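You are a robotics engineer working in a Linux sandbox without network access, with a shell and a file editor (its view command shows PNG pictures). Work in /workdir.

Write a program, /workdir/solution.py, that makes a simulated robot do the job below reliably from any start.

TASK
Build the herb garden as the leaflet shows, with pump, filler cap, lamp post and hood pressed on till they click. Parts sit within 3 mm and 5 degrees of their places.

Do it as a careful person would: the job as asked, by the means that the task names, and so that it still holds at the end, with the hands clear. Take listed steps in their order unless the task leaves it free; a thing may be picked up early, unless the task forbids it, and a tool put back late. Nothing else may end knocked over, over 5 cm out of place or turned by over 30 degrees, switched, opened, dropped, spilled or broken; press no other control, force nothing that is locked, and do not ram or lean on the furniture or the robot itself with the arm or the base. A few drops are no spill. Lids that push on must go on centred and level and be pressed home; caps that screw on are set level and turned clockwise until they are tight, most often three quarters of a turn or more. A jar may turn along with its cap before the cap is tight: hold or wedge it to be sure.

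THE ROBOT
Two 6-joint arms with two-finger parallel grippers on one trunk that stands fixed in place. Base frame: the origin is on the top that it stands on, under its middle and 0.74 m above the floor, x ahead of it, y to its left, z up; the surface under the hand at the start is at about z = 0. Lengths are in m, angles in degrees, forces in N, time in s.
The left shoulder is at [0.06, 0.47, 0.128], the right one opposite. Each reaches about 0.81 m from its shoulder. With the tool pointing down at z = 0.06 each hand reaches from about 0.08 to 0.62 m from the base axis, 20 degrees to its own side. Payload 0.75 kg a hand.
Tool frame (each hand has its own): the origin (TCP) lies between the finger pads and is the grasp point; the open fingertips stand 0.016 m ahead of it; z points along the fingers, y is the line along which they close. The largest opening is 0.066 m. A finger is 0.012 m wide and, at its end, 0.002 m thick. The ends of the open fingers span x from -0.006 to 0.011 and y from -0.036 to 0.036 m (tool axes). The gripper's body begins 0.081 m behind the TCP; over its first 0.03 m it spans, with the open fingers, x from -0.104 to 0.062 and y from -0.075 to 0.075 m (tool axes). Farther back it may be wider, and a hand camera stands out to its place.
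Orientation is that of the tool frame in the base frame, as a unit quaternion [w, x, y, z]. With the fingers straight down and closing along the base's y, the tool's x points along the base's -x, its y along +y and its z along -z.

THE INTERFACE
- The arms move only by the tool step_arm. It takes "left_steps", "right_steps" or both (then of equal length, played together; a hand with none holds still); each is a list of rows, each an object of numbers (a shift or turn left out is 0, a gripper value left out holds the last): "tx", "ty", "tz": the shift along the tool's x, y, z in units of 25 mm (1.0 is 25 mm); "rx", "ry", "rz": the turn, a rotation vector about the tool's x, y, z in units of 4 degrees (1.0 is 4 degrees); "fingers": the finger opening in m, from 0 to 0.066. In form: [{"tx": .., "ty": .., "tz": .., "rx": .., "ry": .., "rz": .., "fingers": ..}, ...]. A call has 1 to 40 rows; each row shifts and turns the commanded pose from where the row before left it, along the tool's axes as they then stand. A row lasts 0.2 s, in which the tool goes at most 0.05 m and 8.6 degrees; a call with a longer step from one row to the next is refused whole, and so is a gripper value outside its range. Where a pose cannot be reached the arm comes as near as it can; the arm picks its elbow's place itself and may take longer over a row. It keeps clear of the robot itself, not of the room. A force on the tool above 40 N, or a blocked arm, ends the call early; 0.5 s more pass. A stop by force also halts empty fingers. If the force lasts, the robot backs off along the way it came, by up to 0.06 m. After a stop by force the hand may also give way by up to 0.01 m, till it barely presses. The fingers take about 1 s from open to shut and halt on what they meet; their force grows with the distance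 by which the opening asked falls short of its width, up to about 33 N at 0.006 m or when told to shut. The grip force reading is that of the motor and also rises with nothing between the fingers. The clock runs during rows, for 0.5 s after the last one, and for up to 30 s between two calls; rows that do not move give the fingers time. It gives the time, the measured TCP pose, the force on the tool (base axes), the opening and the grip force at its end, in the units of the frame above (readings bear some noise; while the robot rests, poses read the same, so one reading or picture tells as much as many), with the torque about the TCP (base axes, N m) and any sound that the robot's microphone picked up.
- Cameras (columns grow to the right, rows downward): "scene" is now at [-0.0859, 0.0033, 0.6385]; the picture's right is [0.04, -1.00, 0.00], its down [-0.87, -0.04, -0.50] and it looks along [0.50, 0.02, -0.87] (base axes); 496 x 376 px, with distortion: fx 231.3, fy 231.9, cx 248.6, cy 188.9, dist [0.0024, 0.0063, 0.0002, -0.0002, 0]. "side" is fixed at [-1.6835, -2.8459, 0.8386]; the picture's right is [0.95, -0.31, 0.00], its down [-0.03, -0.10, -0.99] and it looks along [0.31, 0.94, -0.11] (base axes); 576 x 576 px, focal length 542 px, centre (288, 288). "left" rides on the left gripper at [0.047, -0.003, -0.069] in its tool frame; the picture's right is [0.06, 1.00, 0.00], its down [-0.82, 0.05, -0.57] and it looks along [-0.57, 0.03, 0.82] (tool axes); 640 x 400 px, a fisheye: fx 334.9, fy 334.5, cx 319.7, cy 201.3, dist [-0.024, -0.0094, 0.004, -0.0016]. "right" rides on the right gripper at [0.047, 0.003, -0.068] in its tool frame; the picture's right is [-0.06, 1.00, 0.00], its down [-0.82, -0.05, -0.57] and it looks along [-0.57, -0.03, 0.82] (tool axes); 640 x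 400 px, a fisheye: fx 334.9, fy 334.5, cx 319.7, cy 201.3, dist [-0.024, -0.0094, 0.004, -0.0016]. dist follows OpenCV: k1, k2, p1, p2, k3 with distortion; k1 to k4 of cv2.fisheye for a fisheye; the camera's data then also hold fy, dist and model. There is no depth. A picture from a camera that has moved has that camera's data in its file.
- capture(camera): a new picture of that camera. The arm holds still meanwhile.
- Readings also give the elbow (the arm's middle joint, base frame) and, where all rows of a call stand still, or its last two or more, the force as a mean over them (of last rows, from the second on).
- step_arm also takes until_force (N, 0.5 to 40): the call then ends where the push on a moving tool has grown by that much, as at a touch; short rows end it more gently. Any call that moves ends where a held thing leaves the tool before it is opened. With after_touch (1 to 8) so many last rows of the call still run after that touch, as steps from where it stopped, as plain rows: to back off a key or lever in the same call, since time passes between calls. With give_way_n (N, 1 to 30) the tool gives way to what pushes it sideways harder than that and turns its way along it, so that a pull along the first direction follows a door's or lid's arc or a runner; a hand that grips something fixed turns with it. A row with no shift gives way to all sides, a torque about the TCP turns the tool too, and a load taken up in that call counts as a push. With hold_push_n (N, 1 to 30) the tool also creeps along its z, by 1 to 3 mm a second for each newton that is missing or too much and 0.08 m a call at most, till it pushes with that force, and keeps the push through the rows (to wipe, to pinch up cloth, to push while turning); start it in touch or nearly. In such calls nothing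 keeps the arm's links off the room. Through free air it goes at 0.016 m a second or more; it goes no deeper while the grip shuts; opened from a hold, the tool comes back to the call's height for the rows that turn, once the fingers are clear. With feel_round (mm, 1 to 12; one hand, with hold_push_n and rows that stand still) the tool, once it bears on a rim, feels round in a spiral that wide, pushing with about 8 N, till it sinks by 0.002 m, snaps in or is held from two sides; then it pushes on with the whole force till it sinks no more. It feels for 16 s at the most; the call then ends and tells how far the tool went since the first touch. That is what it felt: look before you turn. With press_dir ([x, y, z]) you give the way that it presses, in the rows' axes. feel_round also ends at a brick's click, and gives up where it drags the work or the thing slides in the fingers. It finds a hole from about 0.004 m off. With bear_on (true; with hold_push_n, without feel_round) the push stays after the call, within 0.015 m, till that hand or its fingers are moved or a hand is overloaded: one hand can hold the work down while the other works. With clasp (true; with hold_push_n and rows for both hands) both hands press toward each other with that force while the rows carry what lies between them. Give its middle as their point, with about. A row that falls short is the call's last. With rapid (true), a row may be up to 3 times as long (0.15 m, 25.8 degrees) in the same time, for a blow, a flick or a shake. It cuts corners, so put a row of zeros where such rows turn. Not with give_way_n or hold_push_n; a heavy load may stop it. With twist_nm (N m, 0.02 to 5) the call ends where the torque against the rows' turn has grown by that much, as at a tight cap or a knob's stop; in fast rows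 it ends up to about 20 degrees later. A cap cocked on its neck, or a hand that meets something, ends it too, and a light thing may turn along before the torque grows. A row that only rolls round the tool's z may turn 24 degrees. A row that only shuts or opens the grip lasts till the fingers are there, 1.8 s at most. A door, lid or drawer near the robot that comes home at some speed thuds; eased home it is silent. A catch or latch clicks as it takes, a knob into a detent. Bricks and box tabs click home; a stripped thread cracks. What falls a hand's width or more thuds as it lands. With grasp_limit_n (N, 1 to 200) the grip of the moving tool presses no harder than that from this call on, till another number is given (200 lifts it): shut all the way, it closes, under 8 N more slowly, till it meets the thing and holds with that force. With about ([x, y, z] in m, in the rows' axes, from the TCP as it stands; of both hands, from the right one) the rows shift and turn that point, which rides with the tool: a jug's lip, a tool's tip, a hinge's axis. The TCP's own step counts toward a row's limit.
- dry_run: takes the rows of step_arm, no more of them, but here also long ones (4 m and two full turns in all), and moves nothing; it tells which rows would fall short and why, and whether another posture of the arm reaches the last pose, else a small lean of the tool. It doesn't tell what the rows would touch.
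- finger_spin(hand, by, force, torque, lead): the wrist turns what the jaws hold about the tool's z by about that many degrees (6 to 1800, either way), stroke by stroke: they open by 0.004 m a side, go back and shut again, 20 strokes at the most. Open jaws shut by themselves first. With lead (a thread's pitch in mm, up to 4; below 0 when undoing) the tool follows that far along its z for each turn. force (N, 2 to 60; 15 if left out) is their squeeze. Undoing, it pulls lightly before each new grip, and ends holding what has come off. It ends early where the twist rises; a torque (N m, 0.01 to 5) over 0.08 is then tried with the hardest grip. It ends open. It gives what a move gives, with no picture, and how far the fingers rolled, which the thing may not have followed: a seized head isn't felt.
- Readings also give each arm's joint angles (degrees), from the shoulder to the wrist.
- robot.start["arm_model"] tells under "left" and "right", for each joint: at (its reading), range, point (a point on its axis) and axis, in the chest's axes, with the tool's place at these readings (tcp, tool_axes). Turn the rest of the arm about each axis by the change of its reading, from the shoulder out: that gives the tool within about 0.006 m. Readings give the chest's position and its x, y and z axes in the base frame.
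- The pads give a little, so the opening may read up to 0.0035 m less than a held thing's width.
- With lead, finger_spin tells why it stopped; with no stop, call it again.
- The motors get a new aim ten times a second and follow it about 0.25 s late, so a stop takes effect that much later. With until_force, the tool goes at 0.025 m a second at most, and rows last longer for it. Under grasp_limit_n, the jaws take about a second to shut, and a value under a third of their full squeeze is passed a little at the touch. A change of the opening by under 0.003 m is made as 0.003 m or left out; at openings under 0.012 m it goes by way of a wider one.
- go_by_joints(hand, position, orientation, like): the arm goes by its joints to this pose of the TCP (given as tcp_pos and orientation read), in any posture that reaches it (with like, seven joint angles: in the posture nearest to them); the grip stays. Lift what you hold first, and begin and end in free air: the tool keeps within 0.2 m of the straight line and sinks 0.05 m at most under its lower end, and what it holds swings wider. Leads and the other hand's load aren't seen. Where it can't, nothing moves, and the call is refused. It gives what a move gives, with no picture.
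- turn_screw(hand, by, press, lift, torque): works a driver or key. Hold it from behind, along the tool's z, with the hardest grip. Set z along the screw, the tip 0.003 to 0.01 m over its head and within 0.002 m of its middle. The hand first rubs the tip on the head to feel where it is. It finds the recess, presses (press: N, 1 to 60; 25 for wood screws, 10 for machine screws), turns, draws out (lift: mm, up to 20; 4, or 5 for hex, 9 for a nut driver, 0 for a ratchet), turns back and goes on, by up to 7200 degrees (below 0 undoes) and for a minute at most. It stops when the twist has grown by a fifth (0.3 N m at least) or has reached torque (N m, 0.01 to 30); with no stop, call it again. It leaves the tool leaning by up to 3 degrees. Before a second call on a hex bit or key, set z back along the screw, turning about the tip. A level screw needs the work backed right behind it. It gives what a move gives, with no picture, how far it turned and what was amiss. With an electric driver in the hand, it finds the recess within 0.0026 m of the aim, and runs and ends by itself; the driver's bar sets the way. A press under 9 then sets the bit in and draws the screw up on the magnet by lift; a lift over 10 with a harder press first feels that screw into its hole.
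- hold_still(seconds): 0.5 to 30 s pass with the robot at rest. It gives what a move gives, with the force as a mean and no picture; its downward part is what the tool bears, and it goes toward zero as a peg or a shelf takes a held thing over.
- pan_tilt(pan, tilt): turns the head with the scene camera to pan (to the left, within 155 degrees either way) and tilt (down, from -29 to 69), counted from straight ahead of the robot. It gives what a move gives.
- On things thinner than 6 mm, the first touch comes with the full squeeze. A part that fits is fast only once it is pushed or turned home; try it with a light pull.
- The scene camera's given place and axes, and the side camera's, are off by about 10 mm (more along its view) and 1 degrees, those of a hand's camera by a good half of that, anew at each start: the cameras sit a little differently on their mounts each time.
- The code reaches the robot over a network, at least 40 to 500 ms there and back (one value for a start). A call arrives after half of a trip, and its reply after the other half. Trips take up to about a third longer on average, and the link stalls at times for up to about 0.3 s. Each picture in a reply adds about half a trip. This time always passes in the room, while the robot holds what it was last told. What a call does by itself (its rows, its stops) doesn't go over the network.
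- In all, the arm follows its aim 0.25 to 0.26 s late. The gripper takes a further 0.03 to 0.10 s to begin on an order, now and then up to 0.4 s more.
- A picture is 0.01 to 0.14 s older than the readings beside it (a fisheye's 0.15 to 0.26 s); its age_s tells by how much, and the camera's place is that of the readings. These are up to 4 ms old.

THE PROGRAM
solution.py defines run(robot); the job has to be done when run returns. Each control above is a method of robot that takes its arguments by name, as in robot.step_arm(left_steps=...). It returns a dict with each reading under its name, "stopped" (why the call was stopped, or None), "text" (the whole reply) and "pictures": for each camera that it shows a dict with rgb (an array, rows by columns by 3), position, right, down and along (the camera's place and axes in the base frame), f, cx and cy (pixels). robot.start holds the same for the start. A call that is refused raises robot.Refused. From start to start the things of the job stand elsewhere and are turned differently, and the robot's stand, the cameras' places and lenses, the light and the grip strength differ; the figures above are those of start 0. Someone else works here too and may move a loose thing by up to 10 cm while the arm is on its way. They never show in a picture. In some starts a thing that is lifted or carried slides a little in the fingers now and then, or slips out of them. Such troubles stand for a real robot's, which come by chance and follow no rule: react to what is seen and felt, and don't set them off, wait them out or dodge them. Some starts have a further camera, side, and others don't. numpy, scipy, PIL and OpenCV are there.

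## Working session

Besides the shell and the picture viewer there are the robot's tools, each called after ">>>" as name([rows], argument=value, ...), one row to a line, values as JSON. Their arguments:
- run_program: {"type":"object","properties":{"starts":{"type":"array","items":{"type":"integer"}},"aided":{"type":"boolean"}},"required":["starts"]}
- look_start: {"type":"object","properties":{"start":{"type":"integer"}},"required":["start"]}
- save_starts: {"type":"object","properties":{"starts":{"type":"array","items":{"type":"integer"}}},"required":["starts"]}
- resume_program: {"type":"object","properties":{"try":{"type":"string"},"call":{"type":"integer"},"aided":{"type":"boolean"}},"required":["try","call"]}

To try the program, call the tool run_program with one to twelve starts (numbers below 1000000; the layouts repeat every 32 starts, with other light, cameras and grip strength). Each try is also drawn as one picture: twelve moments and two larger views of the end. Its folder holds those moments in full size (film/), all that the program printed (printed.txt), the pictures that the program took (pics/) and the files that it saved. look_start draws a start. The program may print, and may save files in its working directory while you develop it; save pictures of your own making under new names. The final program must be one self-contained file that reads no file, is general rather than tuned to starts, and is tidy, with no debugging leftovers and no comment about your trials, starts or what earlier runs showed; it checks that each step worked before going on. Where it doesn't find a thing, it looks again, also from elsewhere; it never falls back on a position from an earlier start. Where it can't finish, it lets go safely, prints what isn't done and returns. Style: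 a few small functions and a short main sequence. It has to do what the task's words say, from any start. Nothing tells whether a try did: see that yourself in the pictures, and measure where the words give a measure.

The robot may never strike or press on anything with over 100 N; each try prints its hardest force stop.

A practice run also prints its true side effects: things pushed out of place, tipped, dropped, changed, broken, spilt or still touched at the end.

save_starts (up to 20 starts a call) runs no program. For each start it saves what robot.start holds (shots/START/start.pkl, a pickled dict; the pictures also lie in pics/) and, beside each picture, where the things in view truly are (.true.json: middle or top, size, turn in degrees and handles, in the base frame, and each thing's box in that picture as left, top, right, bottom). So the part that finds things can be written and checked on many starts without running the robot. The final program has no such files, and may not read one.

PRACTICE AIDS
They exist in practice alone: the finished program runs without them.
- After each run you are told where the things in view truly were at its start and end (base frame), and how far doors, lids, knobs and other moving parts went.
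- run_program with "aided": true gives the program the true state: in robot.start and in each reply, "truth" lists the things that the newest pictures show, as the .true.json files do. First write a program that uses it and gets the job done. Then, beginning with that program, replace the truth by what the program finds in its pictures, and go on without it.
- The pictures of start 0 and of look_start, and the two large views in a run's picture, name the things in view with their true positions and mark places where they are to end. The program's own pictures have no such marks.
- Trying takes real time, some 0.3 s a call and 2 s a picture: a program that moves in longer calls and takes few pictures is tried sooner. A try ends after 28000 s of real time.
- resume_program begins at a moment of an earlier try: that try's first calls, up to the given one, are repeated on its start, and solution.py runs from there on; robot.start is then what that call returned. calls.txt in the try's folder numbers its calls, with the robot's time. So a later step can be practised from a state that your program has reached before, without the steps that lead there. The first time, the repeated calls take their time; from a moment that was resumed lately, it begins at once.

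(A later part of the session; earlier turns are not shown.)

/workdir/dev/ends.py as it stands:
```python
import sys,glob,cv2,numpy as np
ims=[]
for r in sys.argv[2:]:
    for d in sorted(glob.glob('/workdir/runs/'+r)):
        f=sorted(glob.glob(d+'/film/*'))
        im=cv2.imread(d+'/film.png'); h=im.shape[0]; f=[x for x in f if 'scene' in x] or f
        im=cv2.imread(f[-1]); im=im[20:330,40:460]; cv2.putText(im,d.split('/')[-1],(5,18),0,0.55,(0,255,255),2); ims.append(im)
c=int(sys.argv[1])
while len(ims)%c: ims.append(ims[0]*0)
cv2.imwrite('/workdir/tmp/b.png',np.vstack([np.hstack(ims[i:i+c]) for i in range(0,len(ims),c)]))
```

>>> run_program(starts=[164,165,166,167,168,169,170,171,172,173,174,177], aided=true)

```text
start 164: the program ran to its end; ended at 1112 s after 584 calls; force stops 0; side effects: none; picture: runs/027_start164/film.png
truly, at the start (base frame, m): level float middle [0.411, 0.299, 0.06], turned -90.0 degrees; pot deck middle [0.44, -0.001, 0.033], turned -90.0 degrees; net pot middle [0.197, 0.199, 0.042], turned 111.0 degrees; seed plug middle [0.22, 0.409, 0.045], turned 48.0 degrees; seedling dome middle [0.223, -0.211, 0.036], turned -90.0 degrees; net pot middle [0.236, 0.299, 0.042], turned -90.0 degrees; seed plug middle [0.393, 0.244, 0.045], turned -70.0 degrees; seedling dome middle [0.305, -0.211, 0.036], turned -90.0 degrees; net pot middle [0.321, 0.219, 0.042], turned -90.0 degrees; seed plug middle [0.379, 0.418, 0.045], turned 8.0 degrees; seedling dome middle [0.387, -0.211, 0.036], turned -90.0 degrees; net pot middle [0.321, 0.299, 0.042], turned -90.0 degrees; seed plug middle [0.496, 0.415, 0.045], turned -163.0 degrees; seedling dome middle [0.469, -0.211, 0.036], turned -90.0 degrees; water pump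 middle [0.445, 0.248, 0.031], turned -60.0 degrees; filler cap middle [0.461, 0.325, 0.023], turned -61.0 degrees
truly, at the end (base frame, m): pot deck middle [0.256, 0.0, 0.1], turned -90.0 degrees; net pot middle [0.256, -0.118, 0.081], turned 146.0 degrees; seed plug middle [0.257, -0.056, 0.088], turned 118.0 degrees; seedling dome middle [0.256, 0.117, 0.115], turned -77.0 degrees; net pot middle [0.257, 0.057, 0.081], turned -111.0 degrees; seed plug middle [0.256, -0.117, 0.088], turned 15.0 degrees; seedling dome middle [0.257, 0.056, 0.115], turned -159.0 degrees; net pot middle [0.256, -0.056, 0.081], turned -45.0 degrees; seed plug middle [0.258, 0.056, 0.088], turned -114.0 degrees; seedling dome middle [0.256, -0.057, 0.115], turned 16.0 degrees; net pot middle [0.256, 0.118, 0.081], turned -105.0 degrees; seed plug middle [0.255, 0.118, 0.088], turned 88.0 degrees; seedling dome middle [0.256, -0.118, 0.115], turned 55.0 degrees; filler cap middle [0.256, 0.0, 0.113], turned 48.0 degrees; lamp post middle [0.332, 0.0, 0.191], turned 91.0 degrees; lamp hood middle [0.287, -0.001, 0.31], turned -90.0 degrees

start 165: the program ran to its end; ended at 1253 s after 625 calls; force stops 0; side effects: none; picture: runs/027_start165/film.png
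truly, at the start (base frame, m): level float middle [0.411, 0.299, 0.06], turned -90.0 degrees; pot deck middle [0.44, -0.001, 0.033], turned -90.0 degrees; net pot middle [0.092, 0.207, 0.026], turned 137.0 degrees; seed plug middle [0.201, 0.401, 0.045], turned 155.0 degrees; seedling dome middle [0.223, -0.211, 0.036], turned -90.0 degrees; net pot middle [0.275, 0.41, 0.042], turned 127.0 degrees; seed plug middle [0.354, 0.421, 0.045], turned 132.0 degrees; seedling dome middle [0.305, -0.211, 0.036], turned -90.0 degrees; net pot middle [0.321, 0.219, 0.042], turned -90.0 degrees; seed plug middle [0.422, 0.241, 0.045], turned 22.0 degrees; seedling dome middle [0.399, -0.209, 0.036], turned 83.0 degrees; net pot middle [0.459, 0.323, 0.042], turned 88.0 degrees; seed plug middle [0.375, 0.358, 0.045], turned -123.0 degrees; seedling dome middle [0.469, -0.211, 0.036], turned -90.0 degrees; water pump middle [0.293, 0.302, 0.031], turned -177.0 degrees; filler cap middle [0.474, 0.259, 0.023], turned -90.0 degrees
truly, at the end (base frame, m): level float middle [0.214, -0.001, 0.066], turned -72.0 degrees; pot deck middle [0.257, 0.0, 0.1], turned -90.0 degrees; net pot middle [0.256, 0.117, 0.081], turned -27.0 degrees; seed plug middle [0.256, -0.058, 0.088], turned -75.0 degrees; seedling dome middle [0.256, 0.117, 0.115], turned -117.0 degrees; net pot middle [0.257, 0.055, 0.081], turned 24.0 degrees; seed plug middle [0.258, 0.055, 0.088], turned 22.0 degrees; seedling dome middle [0.258, 0.054, 0.115], turned -130.0 degrees; net pot middle [0.257, -0.118, 0.081], turned -36.0 degrees; seed plug middle [0.257, -0.119, 0.088], turned 58.0 degrees; seedling dome middle [0.256, -0.058, 0.115], turned 123.0 degrees; net pot middle [0.256, -0.057, 0.081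], turned -51.0 degrees; seed plug middle [0.257, 0.116, 0.088], turned -30.0 degrees; seedling dome middle [0.256, -0.119, 0.115], turned 37.0 degrees; filler cap middle [0.257, 0.0, 0.113], turned -136.0 degrees; lamp post middle [0.332, 0.0, 0.191], turned 91.0 degrees
Trying again: the left arm did not arrive (stopped in row 4 (left hand): the held thing left the tool; the commanded pose is now the measured one)
Trying again: the plug is not to be seen where it was

start 166: the program ran to its end; ended at 1166 s after 562 calls; force stops 0; side effects: none; picture: runs/027_start166/film.png
truly, at the start (base frame, m): level float middle [0.411, 0.299, 0.06], turned -90.0 degrees; pot deck middle [0.44, -0.001, 0.033], turned -90.0 degrees; net pot middle [0.236, 0.219, 0.042], turned -90.0 degrees; seed plug middle [0.19, 0.394, 0.045], turned -180.0 degrees; seedling dome middle [0.223, -0.211, 0.036], turned -90.0 degrees; net pot middle [0.303, 0.399, 0.042], turned -160.0 degrees; seed plug middle [0.146, 0.233, 0.013], turned -95.0 degrees; seedling dome middle [0.305, -0.211, 0.036], turned -90.0 degrees; net pot middle [0.318, 0.266, 0.042], turned 17.0 degrees; seed plug middle [0.363, 0.423, 0.045], turned -91.0 degrees; seedling dome middle [0.387, -0.211, 0.036], turned -90.0 degrees; net pot middle [0.604, 0.343, 0.026], turned -19.0 degrees; seed plug middle [0.379, 0.246, 0.045], turned -102.0 degrees; seedling dome middle [0.469, -0.211, 0.036], turned -90.0 degrees; water pump middle [0.467, 0.193, 0.031], turned 3.0 degrees; filler cap middle [0.436, 0.367, 0.023], turned -35.0 degrees
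truly, at the end (base frame, m): level float middle [0.213, -0.001, 0.066], turned -66.0 degrees; pot deck middle [0.256, -0.001, 0.1], turned -90.0 degrees; net pot middle [0.255, -0.119, 0.081], turned -37.0 degrees; seed plug middle [0.256, -0.057, 0.088], turned -48.0 degrees; seedling dome middle [0.255, 0.118, 0.115], turned -111.0 degrees; net pot middle [0.256, 0.055, 0.081], turned 115.0 degrees; seed plug middle [0.255, 0.117, 0.088], turned -75.0 degrees; seedling dome middle [0.256, 0.056, 0.115], turned -159.0 degrees; net pot middle [0.257, -0.056, 0.081], turned -17.0 degrees; seed plug middle [0.257, 0.055, 0.088], turned 136.0 degrees; seedling dome middle [0.256, -0.057, 0.115], turned -43.0 degrees; net pot middle [0.256, 0.118, 0.081], turned 149.0 degrees; seed plug middle [0.255, -0.118, 0.088], turned -49.0 degrees; seedling dome middle [0.255, -0.12, 0.115], turned -40.0 degrees; filler cap middle [0.256, -0.001, 0.113], turned 141.0 degrees; lamp post middle [0.332, -0.001, 0.191], turned 90.0 degrees
Trying again: the plug is not to be seen where it was

start 167: the program ran to its end; ended at 1728 s after 759 calls; force stops 0; side effects: none; picture: runs/027_start167/film.png
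truly, at the start (base frame, m): level float middle [0.411, 0.349, 0.06], turned -90.0 degrees; pot deck middle [0.44, 0.049, 0.033], turned -90.0 degrees; net pot middle [0.159, 0.209, 0.019], turned 86.0 degrees; seed plug middle [0.272, 0.51, 0.013], turned 20.0 degrees; seedling dome middle [0.223, -0.161, 0.036], turned -90.0 degrees; net pot middle [0.466, 0.376, 0.042], turned 58.0 degrees; seed plug middle [0.191, 0.524, 0.013], turned 180.0 degrees; seedling dome middle [0.305, -0.161, 0.036], turned -90.0 degrees; net pot middle [0.256, 0.246, 0.042], turned 168.0 degrees; seed plug middle [0.33, 0.424, 0.045], turned -99.0 degrees; seedling dome middle [0.387, -0.161, 0.036], turned -90.0 degrees; net pot middle [0.272, 0.416, 0.042], turned 9.0 degrees; seed plug middle [0.381, 0.447, 0.045], turned 89.0 degrees; seedling dome middle [0.469, -0.161, 0.036], turned -90.0 degrees; water pump middle [0.348, 0.362, 0.031], turned 146.0 degrees; filler cap middle [0.406, 0.279, 0.023], turned 90.0 degrees
truly, at the end (base frame, m): level float middle [0.213, 0.049, 0.066], turned -70.0 degrees; pot deck middle [0.257, 0.049, 0.1], turned -90.0 degrees; net pot middle [0.256, 0.167, 0.081], turned -89.0 degrees; seed plug middle [0.256, 0.106, 0.088], turned -15.0 degrees; seedling dome middle [0.257, 0.167, 0.115], turned -105.0 degrees; net pot middle [0.257, 0.106, 0.081], turned 39.0 degrees; seed plug middle [0.255, 0.166, 0.088], turned -90.0 degrees; seedling dome middle [0.257, 0.106, 0.115], turned -149.0 degrees; net pot middle [0.256, -0.069, 0.081], turned 179.0 degrees; seed plug middle [0.256, -0.068, 0.088], turned 134.0 degrees; seedling dome middle [0.257, -0.008, 0.115], turned 169.0 degrees; net pot middle [0.256, -0.008, 0.081], turned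 -148.0 degrees; seed plug middle [0.256, -0.007, 0.088], turned -119.0 degrees; seedling dome middle [0.256, -0.069, 0.115], turned -22.0 degrees; filler cap middle [0.257, 0.049, 0.113], turned -28.0 degrees; lamp post middle [0.332, 0.049, 0.191], turned 88.0 degrees
Trying again: the left arm did not arrive (stopped in row 23 (left hand): the held thing left the tool; the commanded pose is now the measured one)
Trying again: the deck did not come along
Trying again: the hood did not come along

start 168: the program ran to its end; ended at 1464 s after 663 calls; force stops 0; side effects: none; picture: runs/027_start168/film.png
truly, at the start (base frame, m): level float middle [0.411, 0.299, 0.06], turned -90.0 degrees; pot deck middle [0.44, -0.001, 0.033], turned -90.0 degrees; net pot middle [0.236, 0.219, 0.042], turned -90.0 degrees; seed plug middle [0.36, 0.463, 0.013], turned -178.0 degrees; seedling dome middle [0.093, -0.182, 0.026], turned 73.0 degrees; net pot middle [0.312, 0.368, 0.042], turned -87.0 degrees; seed plug middle [0.15, 0.228, 0.013], turned 74.0 degrees; seedling dome middle [0.305, -0.211, 0.036], turned -90.0 degrees; net pot middle [0.375, 0.206, 0.042], turned 108.0 degrees; seed plug middle [0.389, 0.336, 0.045], turned -6.0 degrees; seedling dome middle [0.387, -0.211, 0.036], turned -90.0 degrees; net pot middle [0.321, 0.299, 0.042], turned -90.0 degrees; seed plug middle [0.156, 0.349, 0.013], turned -56.0 degrees; seedling dome middle [0.469, -0.211, 0.036], turned -90.0 degrees; water pump middle [0.482, 0.201, 0.031], turned 63.0 degrees; filler cap middle [0.493, 0.281, 0.023], turned -7.0 degrees
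truly, at the end (base frame, m): level float middle [0.213, -0.001, 0.066], turned -35.0 degrees; pot deck middle [0.256, 0.0, 0.1], turned -90.0 degrees; net pot middle [0.256, -0.119, 0.081], turned -33.0 degrees; seed plug middle [0.255, 0.055, 0.088], turned 91.0 degrees; seedling dome middle [0.256, -0.119, 0.115], turned 177.0 degrees; net pot middle [0.257, 0.118, 0.081], turned -166.0 degrees; seed plug middle [0.255, -0.057, 0.088], turned 78.0 degrees; seedling dome middle [0.257, 0.118, 0.115], turned -172.0 degrees; net pot middle [0.255, -0.057, 0.081], turned 157.0 degrees; seed plug middle [0.256, -0.12, 0.088], turned 29.0 degrees; seedling dome middle [0.256, 0.056, 0.115], turned 22.0 degrees; net pot middle [0.256, 0.056, 0.081], turned -37.0 degrees; seed plug middle [0.256, 0.118, 0.088], turned -76.0 degrees; seedling dome middle [0.255, -0.058, 0.115], turned -7.0 degrees; filler cap middle [0.256, 0.0, 0.113], turned -168.0 degrees; lamp post middle [0.332, -0.001, 0.191], turned 90.0 degrees
Trying again: the deck did not come along

start 169: the program ran to its end; ended at 1036 s after 547 calls; force stops 0; side effects: none; picture: runs/027_start169/film.png
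truly, at the start (base frame, m): level float middle [0.411, 0.299, 0.06], turned -90.0 degrees; pot deck middle [0.44, -0.001, 0.033], turned -90.0 degrees; net pot middle [0.199, 0.257, 0.042], turned 73.0 degrees; seed plug middle [0.19, 0.324, 0.045], turned 132.0 degrees; seedling dome middle [0.223, -0.211, 0.036], turned -90.0 degrees; net pot middle [0.273, 0.293, 0.042], turned 15.0 degrees; seed plug middle [0.484, 0.322, 0.045], turned 54.0 degrees; seedling dome middle [0.305, -0.211, 0.036], turned -90.0 degrees; net pot middle [0.391, 0.201, 0.042], turned 80.0 degrees; seed plug middle [0.336, 0.284, 0.045], turned 148.0 degrees; seedling dome middle [0.387, -0.211, 0.036], turned -90.0 degrees; net pot middle [0.299, 0.361, 0.042], turned -84.0 degrees; seed plug middle [0.483, 0.412, 0.045], turned -57.0 degrees; seedling dome middle [0.469, -0.211, 0.036], turned -90.0 degrees; water pump middle [0.381, 0.367, 0.031], turned 151.0 degrees; filler cap middle [0.474, 0.259, 0.023], turned -90.0 degrees
truly, at the end (base frame, m): level float middle [0.213, 0.0, 0.066], turned -69.0 degrees; pot deck middle [0.257, -0.001, 0.1], turned -90.0 degrees; net pot middle [0.257, -0.057, 0.081], turned -104.0 degrees; seed plug middle [0.256, -0.057, 0.088], turned -33.0 degrees; seedling dome middle [0.256, 0.117, 0.115], turned -107.0 degrees; net pot middle [0.256, 0.054, 0.081], turned 109.0 degrees; seed plug middle [0.255, 0.055, 0.088], turned -62.0 degrees; seedling dome middle [0.256, 0.055, 0.115], turned -150.0 degrees; net pot middle [0.256, -0.119, 0.081], turned 140.0 degrees; seed plug middle [0.255, -0.119, 0.088], turned -150.0 degrees; seedling dome middle [0.256, -0.057, 0.115], turned 83.0 degrees; net pot middle [0.256, 0.117, 0.081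], turned -118.0 degrees; seed plug middle [0.255, 0.118, 0.088], turned 164.0 degrees; seedling dome middle [0.256, -0.119, 0.115], turned -54.0 degrees; water pump middle [0.271, -0.001, 0.045], turned -91.0 degrees; filler cap middle [0.257, -0.001, 0.113], turned 10.0 degrees

start 170: the program ran to its end; ended at 1190 s after 585 calls; force stops 0; side effects: none; picture: runs/027_start170/film.png
truly, at the start (base frame, m): level float middle [0.411, 0.349, 0.06], turned -90.0 degrees; pot deck middle [0.44, 0.049, 0.033], turned -90.0 degrees; net pot middle [0.2, 0.276, 0.042], turned -89.0 degrees; seed plug middle [0.322, 0.51, 0.013], turned -8.0 degrees; seedling dome middle [0.194, -0.156, 0.036], turned 10.0 degrees; net pot middle [0.208, 0.392, 0.042], turned 113.0 degrees; seed plug middle [0.313, 0.408, 0.045], turned -133.0 degrees; seedling dome middle [0.305, -0.161, 0.036], turned -90.0 degrees; net pot middle [0.39, 0.266, 0.042], turned -126.0 degrees; seed plug middle [0.384, 0.407, 0.045], turned 44.0 degrees; seedling dome middle [0.244, -0.313, 0.036], turned 81.0 degrees; net pot middle [0.318, 0.34, 0.042], turned -2.0 degrees; seed plug middle [0.217, 0.46, 0.045], turned -91.0 degrees; seedling dome middle [0.469, -0.161, 0.036], turned -90.0 degrees; water pump middle [0.493, 0.243, 0.031], turned -179.0 degrees; filler cap middle [0.46, 0.345, 0.023], turned 0.0 degrees
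truly, at the end (base frame, m): level float middle [0.214, 0.05, 0.066], turned -64.0 degrees; pot deck middle [0.257, 0.049, 0.1], turned -90.0 degrees; net pot middle [0.256, -0.068, 0.081], turned 79.0 degrees; seed plug middle [0.256, 0.168, 0.088], turned 180.0 degrees; seedling dome middle [0.255, 0.167, 0.115], turned -56.0 degrees; net pot middle [0.255, 0.167, 0.081], turned 111.0 degrees; seed plug middle [0.256, -0.067, 0.088], turned -78.0 degrees; seedling dome middle [0.257, 0.105, 0.115], turned -127.0 degrees; net pot middle [0.257, -0.008, 0.081], turned -63.0 degrees; seed plug middle [0.256, -0.006, 0.088], turned 57.0 degrees; seedling dome middle [0.257, -0.068, 0.115], turned 126.0 degrees; net pot middle [0.257, 0.106, 0.081], turned -6.0 degrees; seed plug middle [0.257, 0.105, 0.088], turned -171.0 degrees; seedling dome middle [0.256, -0.008, 0.115], turned -56.0 degrees; water pump middle [0.271, 0.05, 0.045], turned 90.0 degrees; filler cap middle [0.257, 0.049, 0.113], turned -137.0 degrees

start 171: the program ran to its end; ended at 1164 s after 601 calls; force stops 0; side effects: none; picture: runs/027_start171/film.png
truly, at the start (base frame, m): level float middle [0.411, 0.299, 0.06], turned -90.0 degrees; pot deck middle [0.44, -0.001, 0.033], turned -90.0 degrees; net pot middle [0.158, 0.251, 0.019], turned 109.0 degrees; seed plug middle [0.257, 0.425, 0.045], turned -4.0 degrees; seedling dome middle [0.223, -0.211, 0.036], turned -90.0 degrees; net pot middle [0.376, 0.374, 0.042], turned 34.0 degrees; seed plug middle [0.195, 0.306, 0.045], turned -66.0 degrees; seedling dome middle [0.305, -0.211, 0.036], turned -90.0 degrees; net pot middle [0.188, 0.371, 0.042], turned 51.0 degrees; seed plug middle [0.452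, 0.462, 0.013], turned 164.0 degrees; seedling dome middle [0.387, -0.211, 0.036], turned -90.0 degrees; net pot middle [0.298, 0.362, 0.042], turned 47.0 degrees; seed plug middle [0.364, 0.243, 0.045], turned -98.0 degrees; seedling dome middle [0.469, -0.211, 0.036], turned -90.0 degrees; water pump middle [0.478, 0.318, 0.031], turned 94.0 degrees; filler cap middle [0.423, 0.208, 0.023], turned -140.0 degrees
truly, at the end (base frame, m): pot deck middle [0.256, -0.001, 0.1], turned -90.0 degrees; net pot middle [0.256, 0.116, 0.081], turned -171.0 degrees; seed plug middle [0.256, 0.054, 0.088], turned -170.0 degrees; seedling dome middle [0.257, 0.116, 0.115], turned -96.0 degrees; net pot middle [0.256, 0.055, 0.081], turned -78.0 degrees; seed plug middle [0.255, -0.057, 0.088], turned 135.0 degrees; seedling dome middle [0.256, 0.054, 0.115], turned -143.0 degrees; net pot middle [0.256, -0.057, 0.081], turned -175.0 degrees; seed plug middle [0.257, 0.117, 0.088], turned -119.0 degrees; seedling dome middle [0.257, -0.057, 0.115], turned 56.0 degrees; net pot middle [0.255, -0.119, 0.081], turned 121.0 degrees; seed plug middle [0.255, -0.119, 0.088], turned -30.0 degrees; seedling dome middle [0.255, -0.12, 0.115], turned -33.0 degrees; water pump middle [0.271, -0.001, 0.045], turned -90.0 degrees; filler cap middle [0.256, -0.001, 0.113], turned -136.0 degrees; lamp post middle [0.332, -0.001, 0.191], turned 90.0 degrees

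start 172: the program ran to its end; ended at 1223 s after 584 calls; force stops 0; side effects: none; picture: runs/027_start172/film.png
truly, at the start (base frame, m): level float middle [0.411, 0.299, 0.06], turned -90.0 degrees; pot deck middle [0.44, -0.001, 0.033], turned -90.0 degrees; net pot middle [0.404, 0.243, 0.042], turned 114.0 degrees; seed plug middle [0.249, 0.418, 0.045], turned -42.0 degrees; seedling dome middle [0.223, -0.211, 0.036], turned -90.0 degrees; net pot middle [0.249, 0.263, 0.042], turned -5.0 degrees; seed plug middle [0.452, 0.373, 0.045], turned 151.0 degrees; seedling dome middle [0.305, -0.211, 0.036], turned -90.0 degrees; net pot middle [0.21, 0.335, 0.042], turned 36.0 degrees; seed plug middle [0.357, 0.422, 0.045], turned 125.0 degrees; seedling dome middle [0.387, -0.211, 0.036], turned -90.0 degrees; net pot middle [0.379, 0.354, 0.042], turned 96.0 degrees; seed plug middle [0.544, 0.411, 0.013], turned 98.0 degrees; seedling dome middle [0.469, -0.211, 0.036], turned -90.0 degrees; water pump middle [0.48, 0.19, 0.031], turned -172.0 degrees; filler cap middle [0.497, 0.29, 0.023], turned 139.0 degrees
truly, at the end (base frame, m): level float middle [0.213, -0.002, 0.066], turned -65.0 degrees; pot deck middle [0.257, -0.002, 0.1], turned -90.0 degrees; net pot middle [0.256, -0.057, 0.081], turned 174.0 degrees; seed plug middle [0.255, -0.056, 0.088], turned 31.0 degrees; seedling dome middle [0.257, 0.117, 0.115], turned -103.0 degrees; net pot middle [0.256, -0.119, 0.081], turned 99.0 degrees; seed plug middle [0.255, -0.119, 0.088], turned -179.0 degrees; seedling dome middle [0.256, 0.054, 0.115], turned -121.0 degrees; net pot middle [0.256, 0.054, 0.081], turned 134.0 degrees; seed plug middle [0.256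, 0.054, 0.088], turned 31.0 degrees; seedling dome middle [0.256, -0.056, 0.115], turned 31.0 degrees; net pot middle [0.256, 0.116, 0.081], turned 150.0 degrees; seed plug middle [0.256, 0.117, 0.088], turned -3.0 degrees; seedling dome middle [0.255, -0.12, 0.115], turned -75.0 degrees; filler cap middle [0.257, -0.002, 0.113], turned -71.0 degrees; lamp post middle [0.332, -0.001, 0.191], turned 90.0 degrees

start 173: the program ran to its end; ended at 1245 s after 651 calls; force stops 0; side effects: none; picture: runs/027_start173/film.png
truly, at the start (base frame, m): level float middle [0.411, 0.299, 0.06], turned -90.0 degrees; pot deck middle [0.44, -0.001, 0.033], turned -90.0 degrees; net pot middle [0.258, 0.204, 0.042], turned -10.0 degrees; seed plug middle [0.212, 0.361, 0.045], turned 23.0 degrees; seedling dome middle [0.223, -0.211, 0.036], turned -90.0 degrees; net pot middle [0.256, 0.291, 0.042], turned -123.0 degrees; seed plug middle [0.214, 0.42, 0.045], turned 159.0 degrees; seedling dome middle [0.305, -0.211, 0.036], turned -90.0 degrees; net pot middle [0.321, 0.219, 0.042], turned -90.0 degrees; seed plug middle [0.445, 0.463, 0.013], turned -2.0 degrees; seedling dome middle [0.387, -0.211, 0.036], turned -90.0 degrees; net pot middle [0.37, 0.367, 0.042], turned -91.0 degrees; seed plug middle [0.453, 0.332, 0.045], turned -115.0 degrees; seedling dome middle [0.469, -0.211, 0.036], turned -90.0 degrees; water pump middle [0.287, 0.38, 0.031], turned -82.0 degrees; filler cap middle [0.368, 0.296, 0.023], turned -7.0 degrees
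truly, at the end (base frame, m): level float middle [0.213, 0.0, 0.066], turned -102.0 degrees; pot deck middle [0.255, -0.001, 0.1], turned -90.0 degrees; net pot middle [0.256, -0.119, 0.081], turned 55.0 degrees; seed plug middle [0.255, -0.119, 0.088], turned -141.0 degrees; seedling dome middle [0.257, 0.117, 0.115], turned -82.0 degrees; net pot middle [0.255, 0.055, 0.081], turned -165.0 degrees; seed plug middle [0.255, 0.056, 0.088], turned 30.0 degrees; seedling dome middle [0.255, 0.054, 0.115], turned -143.0 degrees; net pot middle [0.255, -0.057, 0.081], turned -41.0 degrees; seed plug middle [0.257, 0.118, 0.088], turned 179.0 degrees; seedling dome middle [0.256, -0.058, 0.115], turned -34.0 degrees; net pot middle [0.256, 0.117, 0.081], turned -163.0 degrees; seed plug middle [0.256, -0.057, 0.088], turned -105.0 degrees; seedling dome middle [0.256, -0.119, 0.115], turned -45.0 degrees; filler cap middle [0.255, -0.001, 0.113], turned 139.0 degrees; lamp post middle [0.332, -0.001, 0.191], turned 90.0 degrees

start 174: the program ran to its end; ended at 1137 s after 596 calls; force stops 0; side effects: none; picture: runs/027_start174/film.png
truly, at the start (base frame, m): level float middle [0.411, 0.299, 0.06], turned -90.0 degrees; pot deck middle [0.431, 0.061, 0.033], turned -91.0 degrees; net pot middle [0.236, 0.219, 0.042], turned -90.0 degrees; seed plug middle [0.311, 0.426, 0.045], turned -79.0 degrees; seedling dome middle [0.223, -0.211, 0.036], turned -90.0 degrees; net pot middle [0.216, 0.348, 0.042], turned 77.0 degrees; seed plug middle [0.36, 0.291, 0.045], turned 158.0 degrees; seedling dome middle [0.305, -0.211, 0.036], turned -90.0 degrees; net pot middle [0.306, 0.197, 0.042], turned -97.0 degrees; seed plug middle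 [0.31, 0.368, 0.045], turned 123.0 degrees; seedling dome middle [0.387, -0.211, 0.036], turned -90.0 degrees; net pot middle [0.469, 0.458, 0.02], turned -11.0 degrees; seed plug middle [0.481, 0.353, 0.045], turned -59.0 degrees; seedling dome middle [0.469, -0.211, 0.036], turned -90.0 degrees; water pump middle [0.5, 0.418, 0.031], turned -5.0 degrees; filler cap middle [0.5, 0.278, 0.023], turned -88.0 degrees
truly, at the end (base frame, m): level float middle [0.214, -0.002, 0.066], turned -80.0 degrees; pot deck middle [0.257, -0.003, 0.1], turned -90.0 degrees; net pot middle [0.256, -0.12, 0.081], turned -38.0 degrees; seed plug middle [0.257, 0.117, 0.088], turned -132.0 degrees; seedling dome middle [0.257, 0.117, 0.115], turned -89.0 degrees; net pot middle [0.257, -0.058, 0.081], turned 172.0 degrees; seed plug middle [0.256, -0.12, 0.088], turned -150.0 degrees; seedling dome middle [0.256, 0.054, 0.115], turned -142.0 degrees; net pot middle [0.256, 0.054, 0.081], turned -13.0 degrees; seed plug middle [0.258, -0.058, 0.088], turned -14.0 degrees; seedling dome middle [0.257, -0.057, 0.115], turned -143.0 degrees; net pot middle [0.257, 0.117, 0.081], turned 105.0 degrees; seed plug middle [0.256, 0.054, 0.088], turned -111.0 degrees; seedling dome middle [0.255, -0.12, 0.115], turned -10.0 degrees; water pump middle [0.271, -0.002, 0.045], turned -90.0 degrees; filler cap middle [0.257, -0.003, 0.113], turned 63.0 degrees
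Trying again: out of reach

start 177: the program ran to its end; ended at 1306 s after 612 calls; force stops 0; side effects: none; picture: runs/027_start177/film.png
truly, at the start (base frame, m): level float middle [0.411, 0.299, 0.06], turned -90.0 degrees; pot deck middle [0.44, -0.001, 0.033], turned -90.0 degrees; net pot middle [0.159, 0.172, 0.02], turned 92.0 degrees; seed plug middle [0.302, 0.393, 0.045], turned 121.0 degrees; seedling dome middle [0.223, -0.211, 0.036], turned -90.0 degrees; net pot middle [0.091, 0.294, 0.026], turned 63.0 degrees; seed plug middle [0.307, 0.308, 0.045], turned 92.0 degrees; seedling dome middle [0.305, -0.211, 0.036], turned -90.0 degrees; net pot middle [0.339, 0.195, 0.042], turned 177.0 degrees; seed plug middle [0.425, 0.418, 0.045], turned 66.0 degrees; seedling dome middle [0.387, -0.211, 0.036], turned -90.0 degrees; net pot middle [0.487, 0.197, 0.042], turned 20.0 degrees; seed plug middle [0.54, 0.358, 0.013], turned -94.0 degrees; seedling dome middle [0.469, -0.211, 0.036], turned -90.0 degrees; water pump middle [0.44, 0.35, 0.031], turned 155.0 degrees; filler cap middle [0.474, 0.259, 0.023], turned -90.0 degrees
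truly, at the end (base frame, m): level float middle [0.214, -0.001, 0.066], turned -58.0 degrees; pot deck middle [0.256, -0.002, 0.1], turned -90.0 degrees; net pot middle [0.255, 0.055, 0.081], turned 153.0 degrees; seed plug middle [0.255, -0.058, 0.088], turned -90.0 degrees; seedling dome middle [0.255, 0.117, 0.115], turned -114.0 degrees; net pot middle [0.255, 0.117, 0.081], turned -91.0 degrees; seed plug middle [0.254, -0.119, 0.088], turned -43.0 degrees; seedling dome middle [0.255, 0.056, 0.115], turned -137.0 degrees; net pot middle [0.255, -0.058, 0.081], turned 31.0 degrees; seed plug middle [0.256, 0.055, 0.088], turned -22.0 degrees; seedling dome middle [0.255, -0.059, 0.115], turned 38.0 degrees; net pot middle [0.255, -0.12, 0.081], turned 49.0 degrees; seed plug middle [0.255, 0.116, 0.088], turned -129.0 degrees; seedling dome middle [0.255, -0.12, 0.115], turned -19.0 degrees; filler cap middle [0.256, -0.002, 0.113], turned 34.0 degrees; lamp post middle [0.332, -0.001, 0.191], turned 90.0 degrees
Trying again: out of reach
```

```bash
cd /workdir; for d in runs/027_*; do echo "$d snaps $(grep -c 'heard: snap' $d/log.txt) $(grep -E 'DONE|GAVE|Error' $d/log.txt | cut -c1-100)"; done; python dev/ends.py 4 '027_*'; python dev/z4.py '027_*' | cut -c1-200; for s in 174 177; do echo == $s; grep -B14 -A8 -E "TROUBLE out of reach" runs/027_start$s/log.txt | cut -c1-190; done
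```

```text
runs/027_start164 snaps 4  583 1107.3 DONE
runs/027_start165 snaps 4  624 1248.0 DONE
runs/027_start166 snaps 4  561 1160.1 DONE
runs/027_start167 snaps 4  758 1721.8 DONE
runs/027_start168 snaps 4  662 1458.3 DONE
runs/027_start169 snaps 4  546 1030.4 DONE
runs/027_start170 snaps 4  584 1184.7 DONE
runs/027_start171 snaps 4  600 1158.4 DONE
runs/027_start172 snaps 4  583 1217.4 DONE
runs/027_start173 snaps 4  650 1240.0 DONE
runs/027_start174 snaps 4  595 1131.4 DONE
runs/027_start177 snaps 4  611 1300.8 DONE
level float 12 median [-43.   0.] sd [0.47 0.69] max from tank 1.41 max from deck 44.01 tilt max 0.0 z 66.0 66.0
pot deck 12 median [0.5 0. ] sd [0.64 0.86] max from tank 2.06 max from deck 0.00 tilt max 0.0 z 100.0 100.0
water pump 12 median [15.  0.] sd [0.28 0.49] max from tank 1.41 max from deck 16.00 tilt max 0.0 z 45.0 45.0
filler cap 12 median [0.5 0. ] sd [0.64 0.86] max from tank 2.06 max from deck 0.00 tilt max 0.0 z 113.0 113.0
net pot 48 median [0. 0.] sd [0.66 0.73] max from tank 2.24 max from deck 2.00 tilt max 0.0 z 81.0 81.0
   sorted tank [1.41 1.41 1.41 1.41 1.41 1.41 1.41 2.24] deck [1.41 1.41 1.41 1.41 1.41 1.41 2.   2.  ] tilts [0. 0. 0. 0. 0. 0.]
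seed plug 48 median [0. 0.] sd [0.92 0.81] max from tank 2.24 max from deck 2.83 tilt max 0.0 z 88.0 88.0
   sorted tank [1.41 1.41 2.   2.   2.   2.   2.24 2.24] deck [2.24 2.24 2.24 2.24 2.24 2.24 2.24 2.83] tilts [0. 0. 0. 0. 0. 0.]
seedling dome 48 median [0. 0.] sd [0.77 0.77] max from tank 2.24 max from deck 2.24 tilt max 0.0 z 115.0 115.0
   sorted tank [1.41 1.41 1.41 1.41 1.41 1.41 2.24 2.24] deck [2.   2.   2.24 2.24 2.24 2.24 2.24 2.24] tilts [0. 0. 0. 0. 0. 0.]
{'name': 'level float', 'centre': [0.411, 0.299, 0.06], 'size': [0.018, 0.018, 0.088], 'yaw': -90.0, 'tilt': 0, 'foot_top_z': [0.016, 0.104]}
net pot [(164, 56, 1, 2, 'deck', 1, 1)]
seed plug [(164, 56, 2, 1, 'deck', 2, 0), (174, -56, 2, -1, 'deck', 1, 1)]
seedling dome [(165, 56, 2, -1, 'deck', 1, -2), (177, -56, -1, -2, 'deck', -1, -1)]
== 174
 185  392.3 lower 0.0 [-0.12  0.6   1.09] [ 0.4 -1.8  6.3] None
 186  393.5 press 6.0 [-0.45  0.74 -0.39] [-0.4  1.4  6.5] None 0
 187  394.8    >> step_arm {} heard: snap
 187  394.8 press 12.0 [-0.05  0.69 -1.03] [-0.3  0.7 11.7] None 1
 191  399.6 see cap 0.89 107 [0.67 0.32 1.17]
 191  399.6 off seat cap 0.75 1.17 0.73 True
 191  399.6 CHECKPOINT s3
 191  399.6 ===== pot -118 drop 0.0 from [318.66 213.09  39.92] tilt 1.23 left 3.49 leans 23.11 23.95
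 194  407.0 see pot 0.61 104 [-0.62 -0.04 -3.53]
 196  410.9 lower 11.04 [-0.43 -1.99 11.28] [-0.4  0.1  0.8] None
 197  412.6 lower 0.0 [-0.48 -0.69  0.11] [-0.3 -0.4  1. ] None
 198  414.3 gripped 45.3 47.0 [-0.03 -0.13 -1.37]
 201  421.8 load pot 0.83 105 [ 1.94  0.39 -4.68  1.4  -7.42  1.09]
 201  421.8 base deck 0.85 52 [ 0.47  0.24  0.09  0.01 -0.03 -0.07]
 201  421.8 TROUBLE out of reach
 203  424.0 load pot 0.76 105 [ 0.05  0.03 -0.12  0.1  -0.05  0.11]
 205  430.2 load pot 0.88 105 [-0.01 -0.06  0.13  0.08  0.79 -0.18]
 207  433.8 lower 13.5 [ 0.59  1.59 15.48] [ 0.4 -0.1  0.9] None
 208  435.4 lower 6.75 [0.71 1.77 8.28] [ 0.1 -0.3  2.1] None
 209  437.1 lower 0.0 [-0.5   0.33  2.27] [1.4 0.2 1.9] None
 214  443.1 see pot 0.94 94 [ 0.14 -0.27  0.2 ]
 214  443.1 ===== pot -118 drop 0.0 from [248.02 233.87  40.42] tilt 1.32 left 3.31 leans 24.06 23.95
 216  453.0 see pot 0.76 103 [-1.21  0.39  0.18]
== 177
 207  458.9 off seat cap 0.55 0.17 0.55 True
 207  458.9 CHECKPOINT s3
 207  458.9 ===== pot -118 drop 0.0 from [358.82 184.93  40.27] tilt 1.39 left 3.24 leans 23.15 24.05
 210  469.6 see pot 0.6 107 [-0.57  0.13 -3.59]
 212  473.9 lower 16.38 [ 0.17 -0.87 13.73] [0.1 0.2 1.7] None
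 213  475.7 lower 8.19 [ 1.09 -0.53  7.03] [ 0.4 -1.2  1.3] None
 214  477.4 lower 0.0 [ 0.46 -0.36 -0.99] [0.6 0.2 1.4] None
 215  479.4 gripped 44.0 47.0 [-0.74 -0.69 -2.91]
 218  487.2 load pot 0.8 106 [ 1.33  0.42 -4.08  2.54 -8.04  0.58]
 218  487.2 base deck 0.82 56 [ 0.17  0.15 -0.3   0.03 -0.    0.02]
 219  491.1 above [ 0.01  0.48 42.24]
 220  491.1 load pot 0.78 106 [-0.16  0.03  0.25  0.1   0.02 -0.03]
 220  491.1 base deck 0.91 53 [ 0.53  0.04 -0.13  0.02 -0.01  0.13]
 226  502.1 above [-0.7   0.01 52.27]
 226  502.1 TROUBLE out of reach
 228  504.1 load pot 0.75 106 [ 0.   -0.02 -0.01 -0.05  0.03 -0.1 ]
 230  510.7 load pot 0.9 105 [ 0.23 -0.02 -0.71 -0.83  1.33  0.04]
 232  515.0 lower 8.46 [ 0.38 -0.08  9.32] [ 0.4 -0.2  1.3] None
 233  516.7 lower 0.0 [ 0.25 -0.09  1.19] [ 1.6 -0.4  1.1] None
 237  521.8 see pot 0.89 99 [-0.57 -0.47  0.46]
 237  521.8 ===== pot -118 drop 0.0 from [506.54 185.06  41.62] tilt 1.97 left 3.25 leans 23.46 24.01
 239  528.9 see pot 0.88 107 [-0.95 -0.35 -0.44]
 241  533.0 lower 10.15 [ 0.71  0.16 10.9 ] [0.  0.  0.5] None
```

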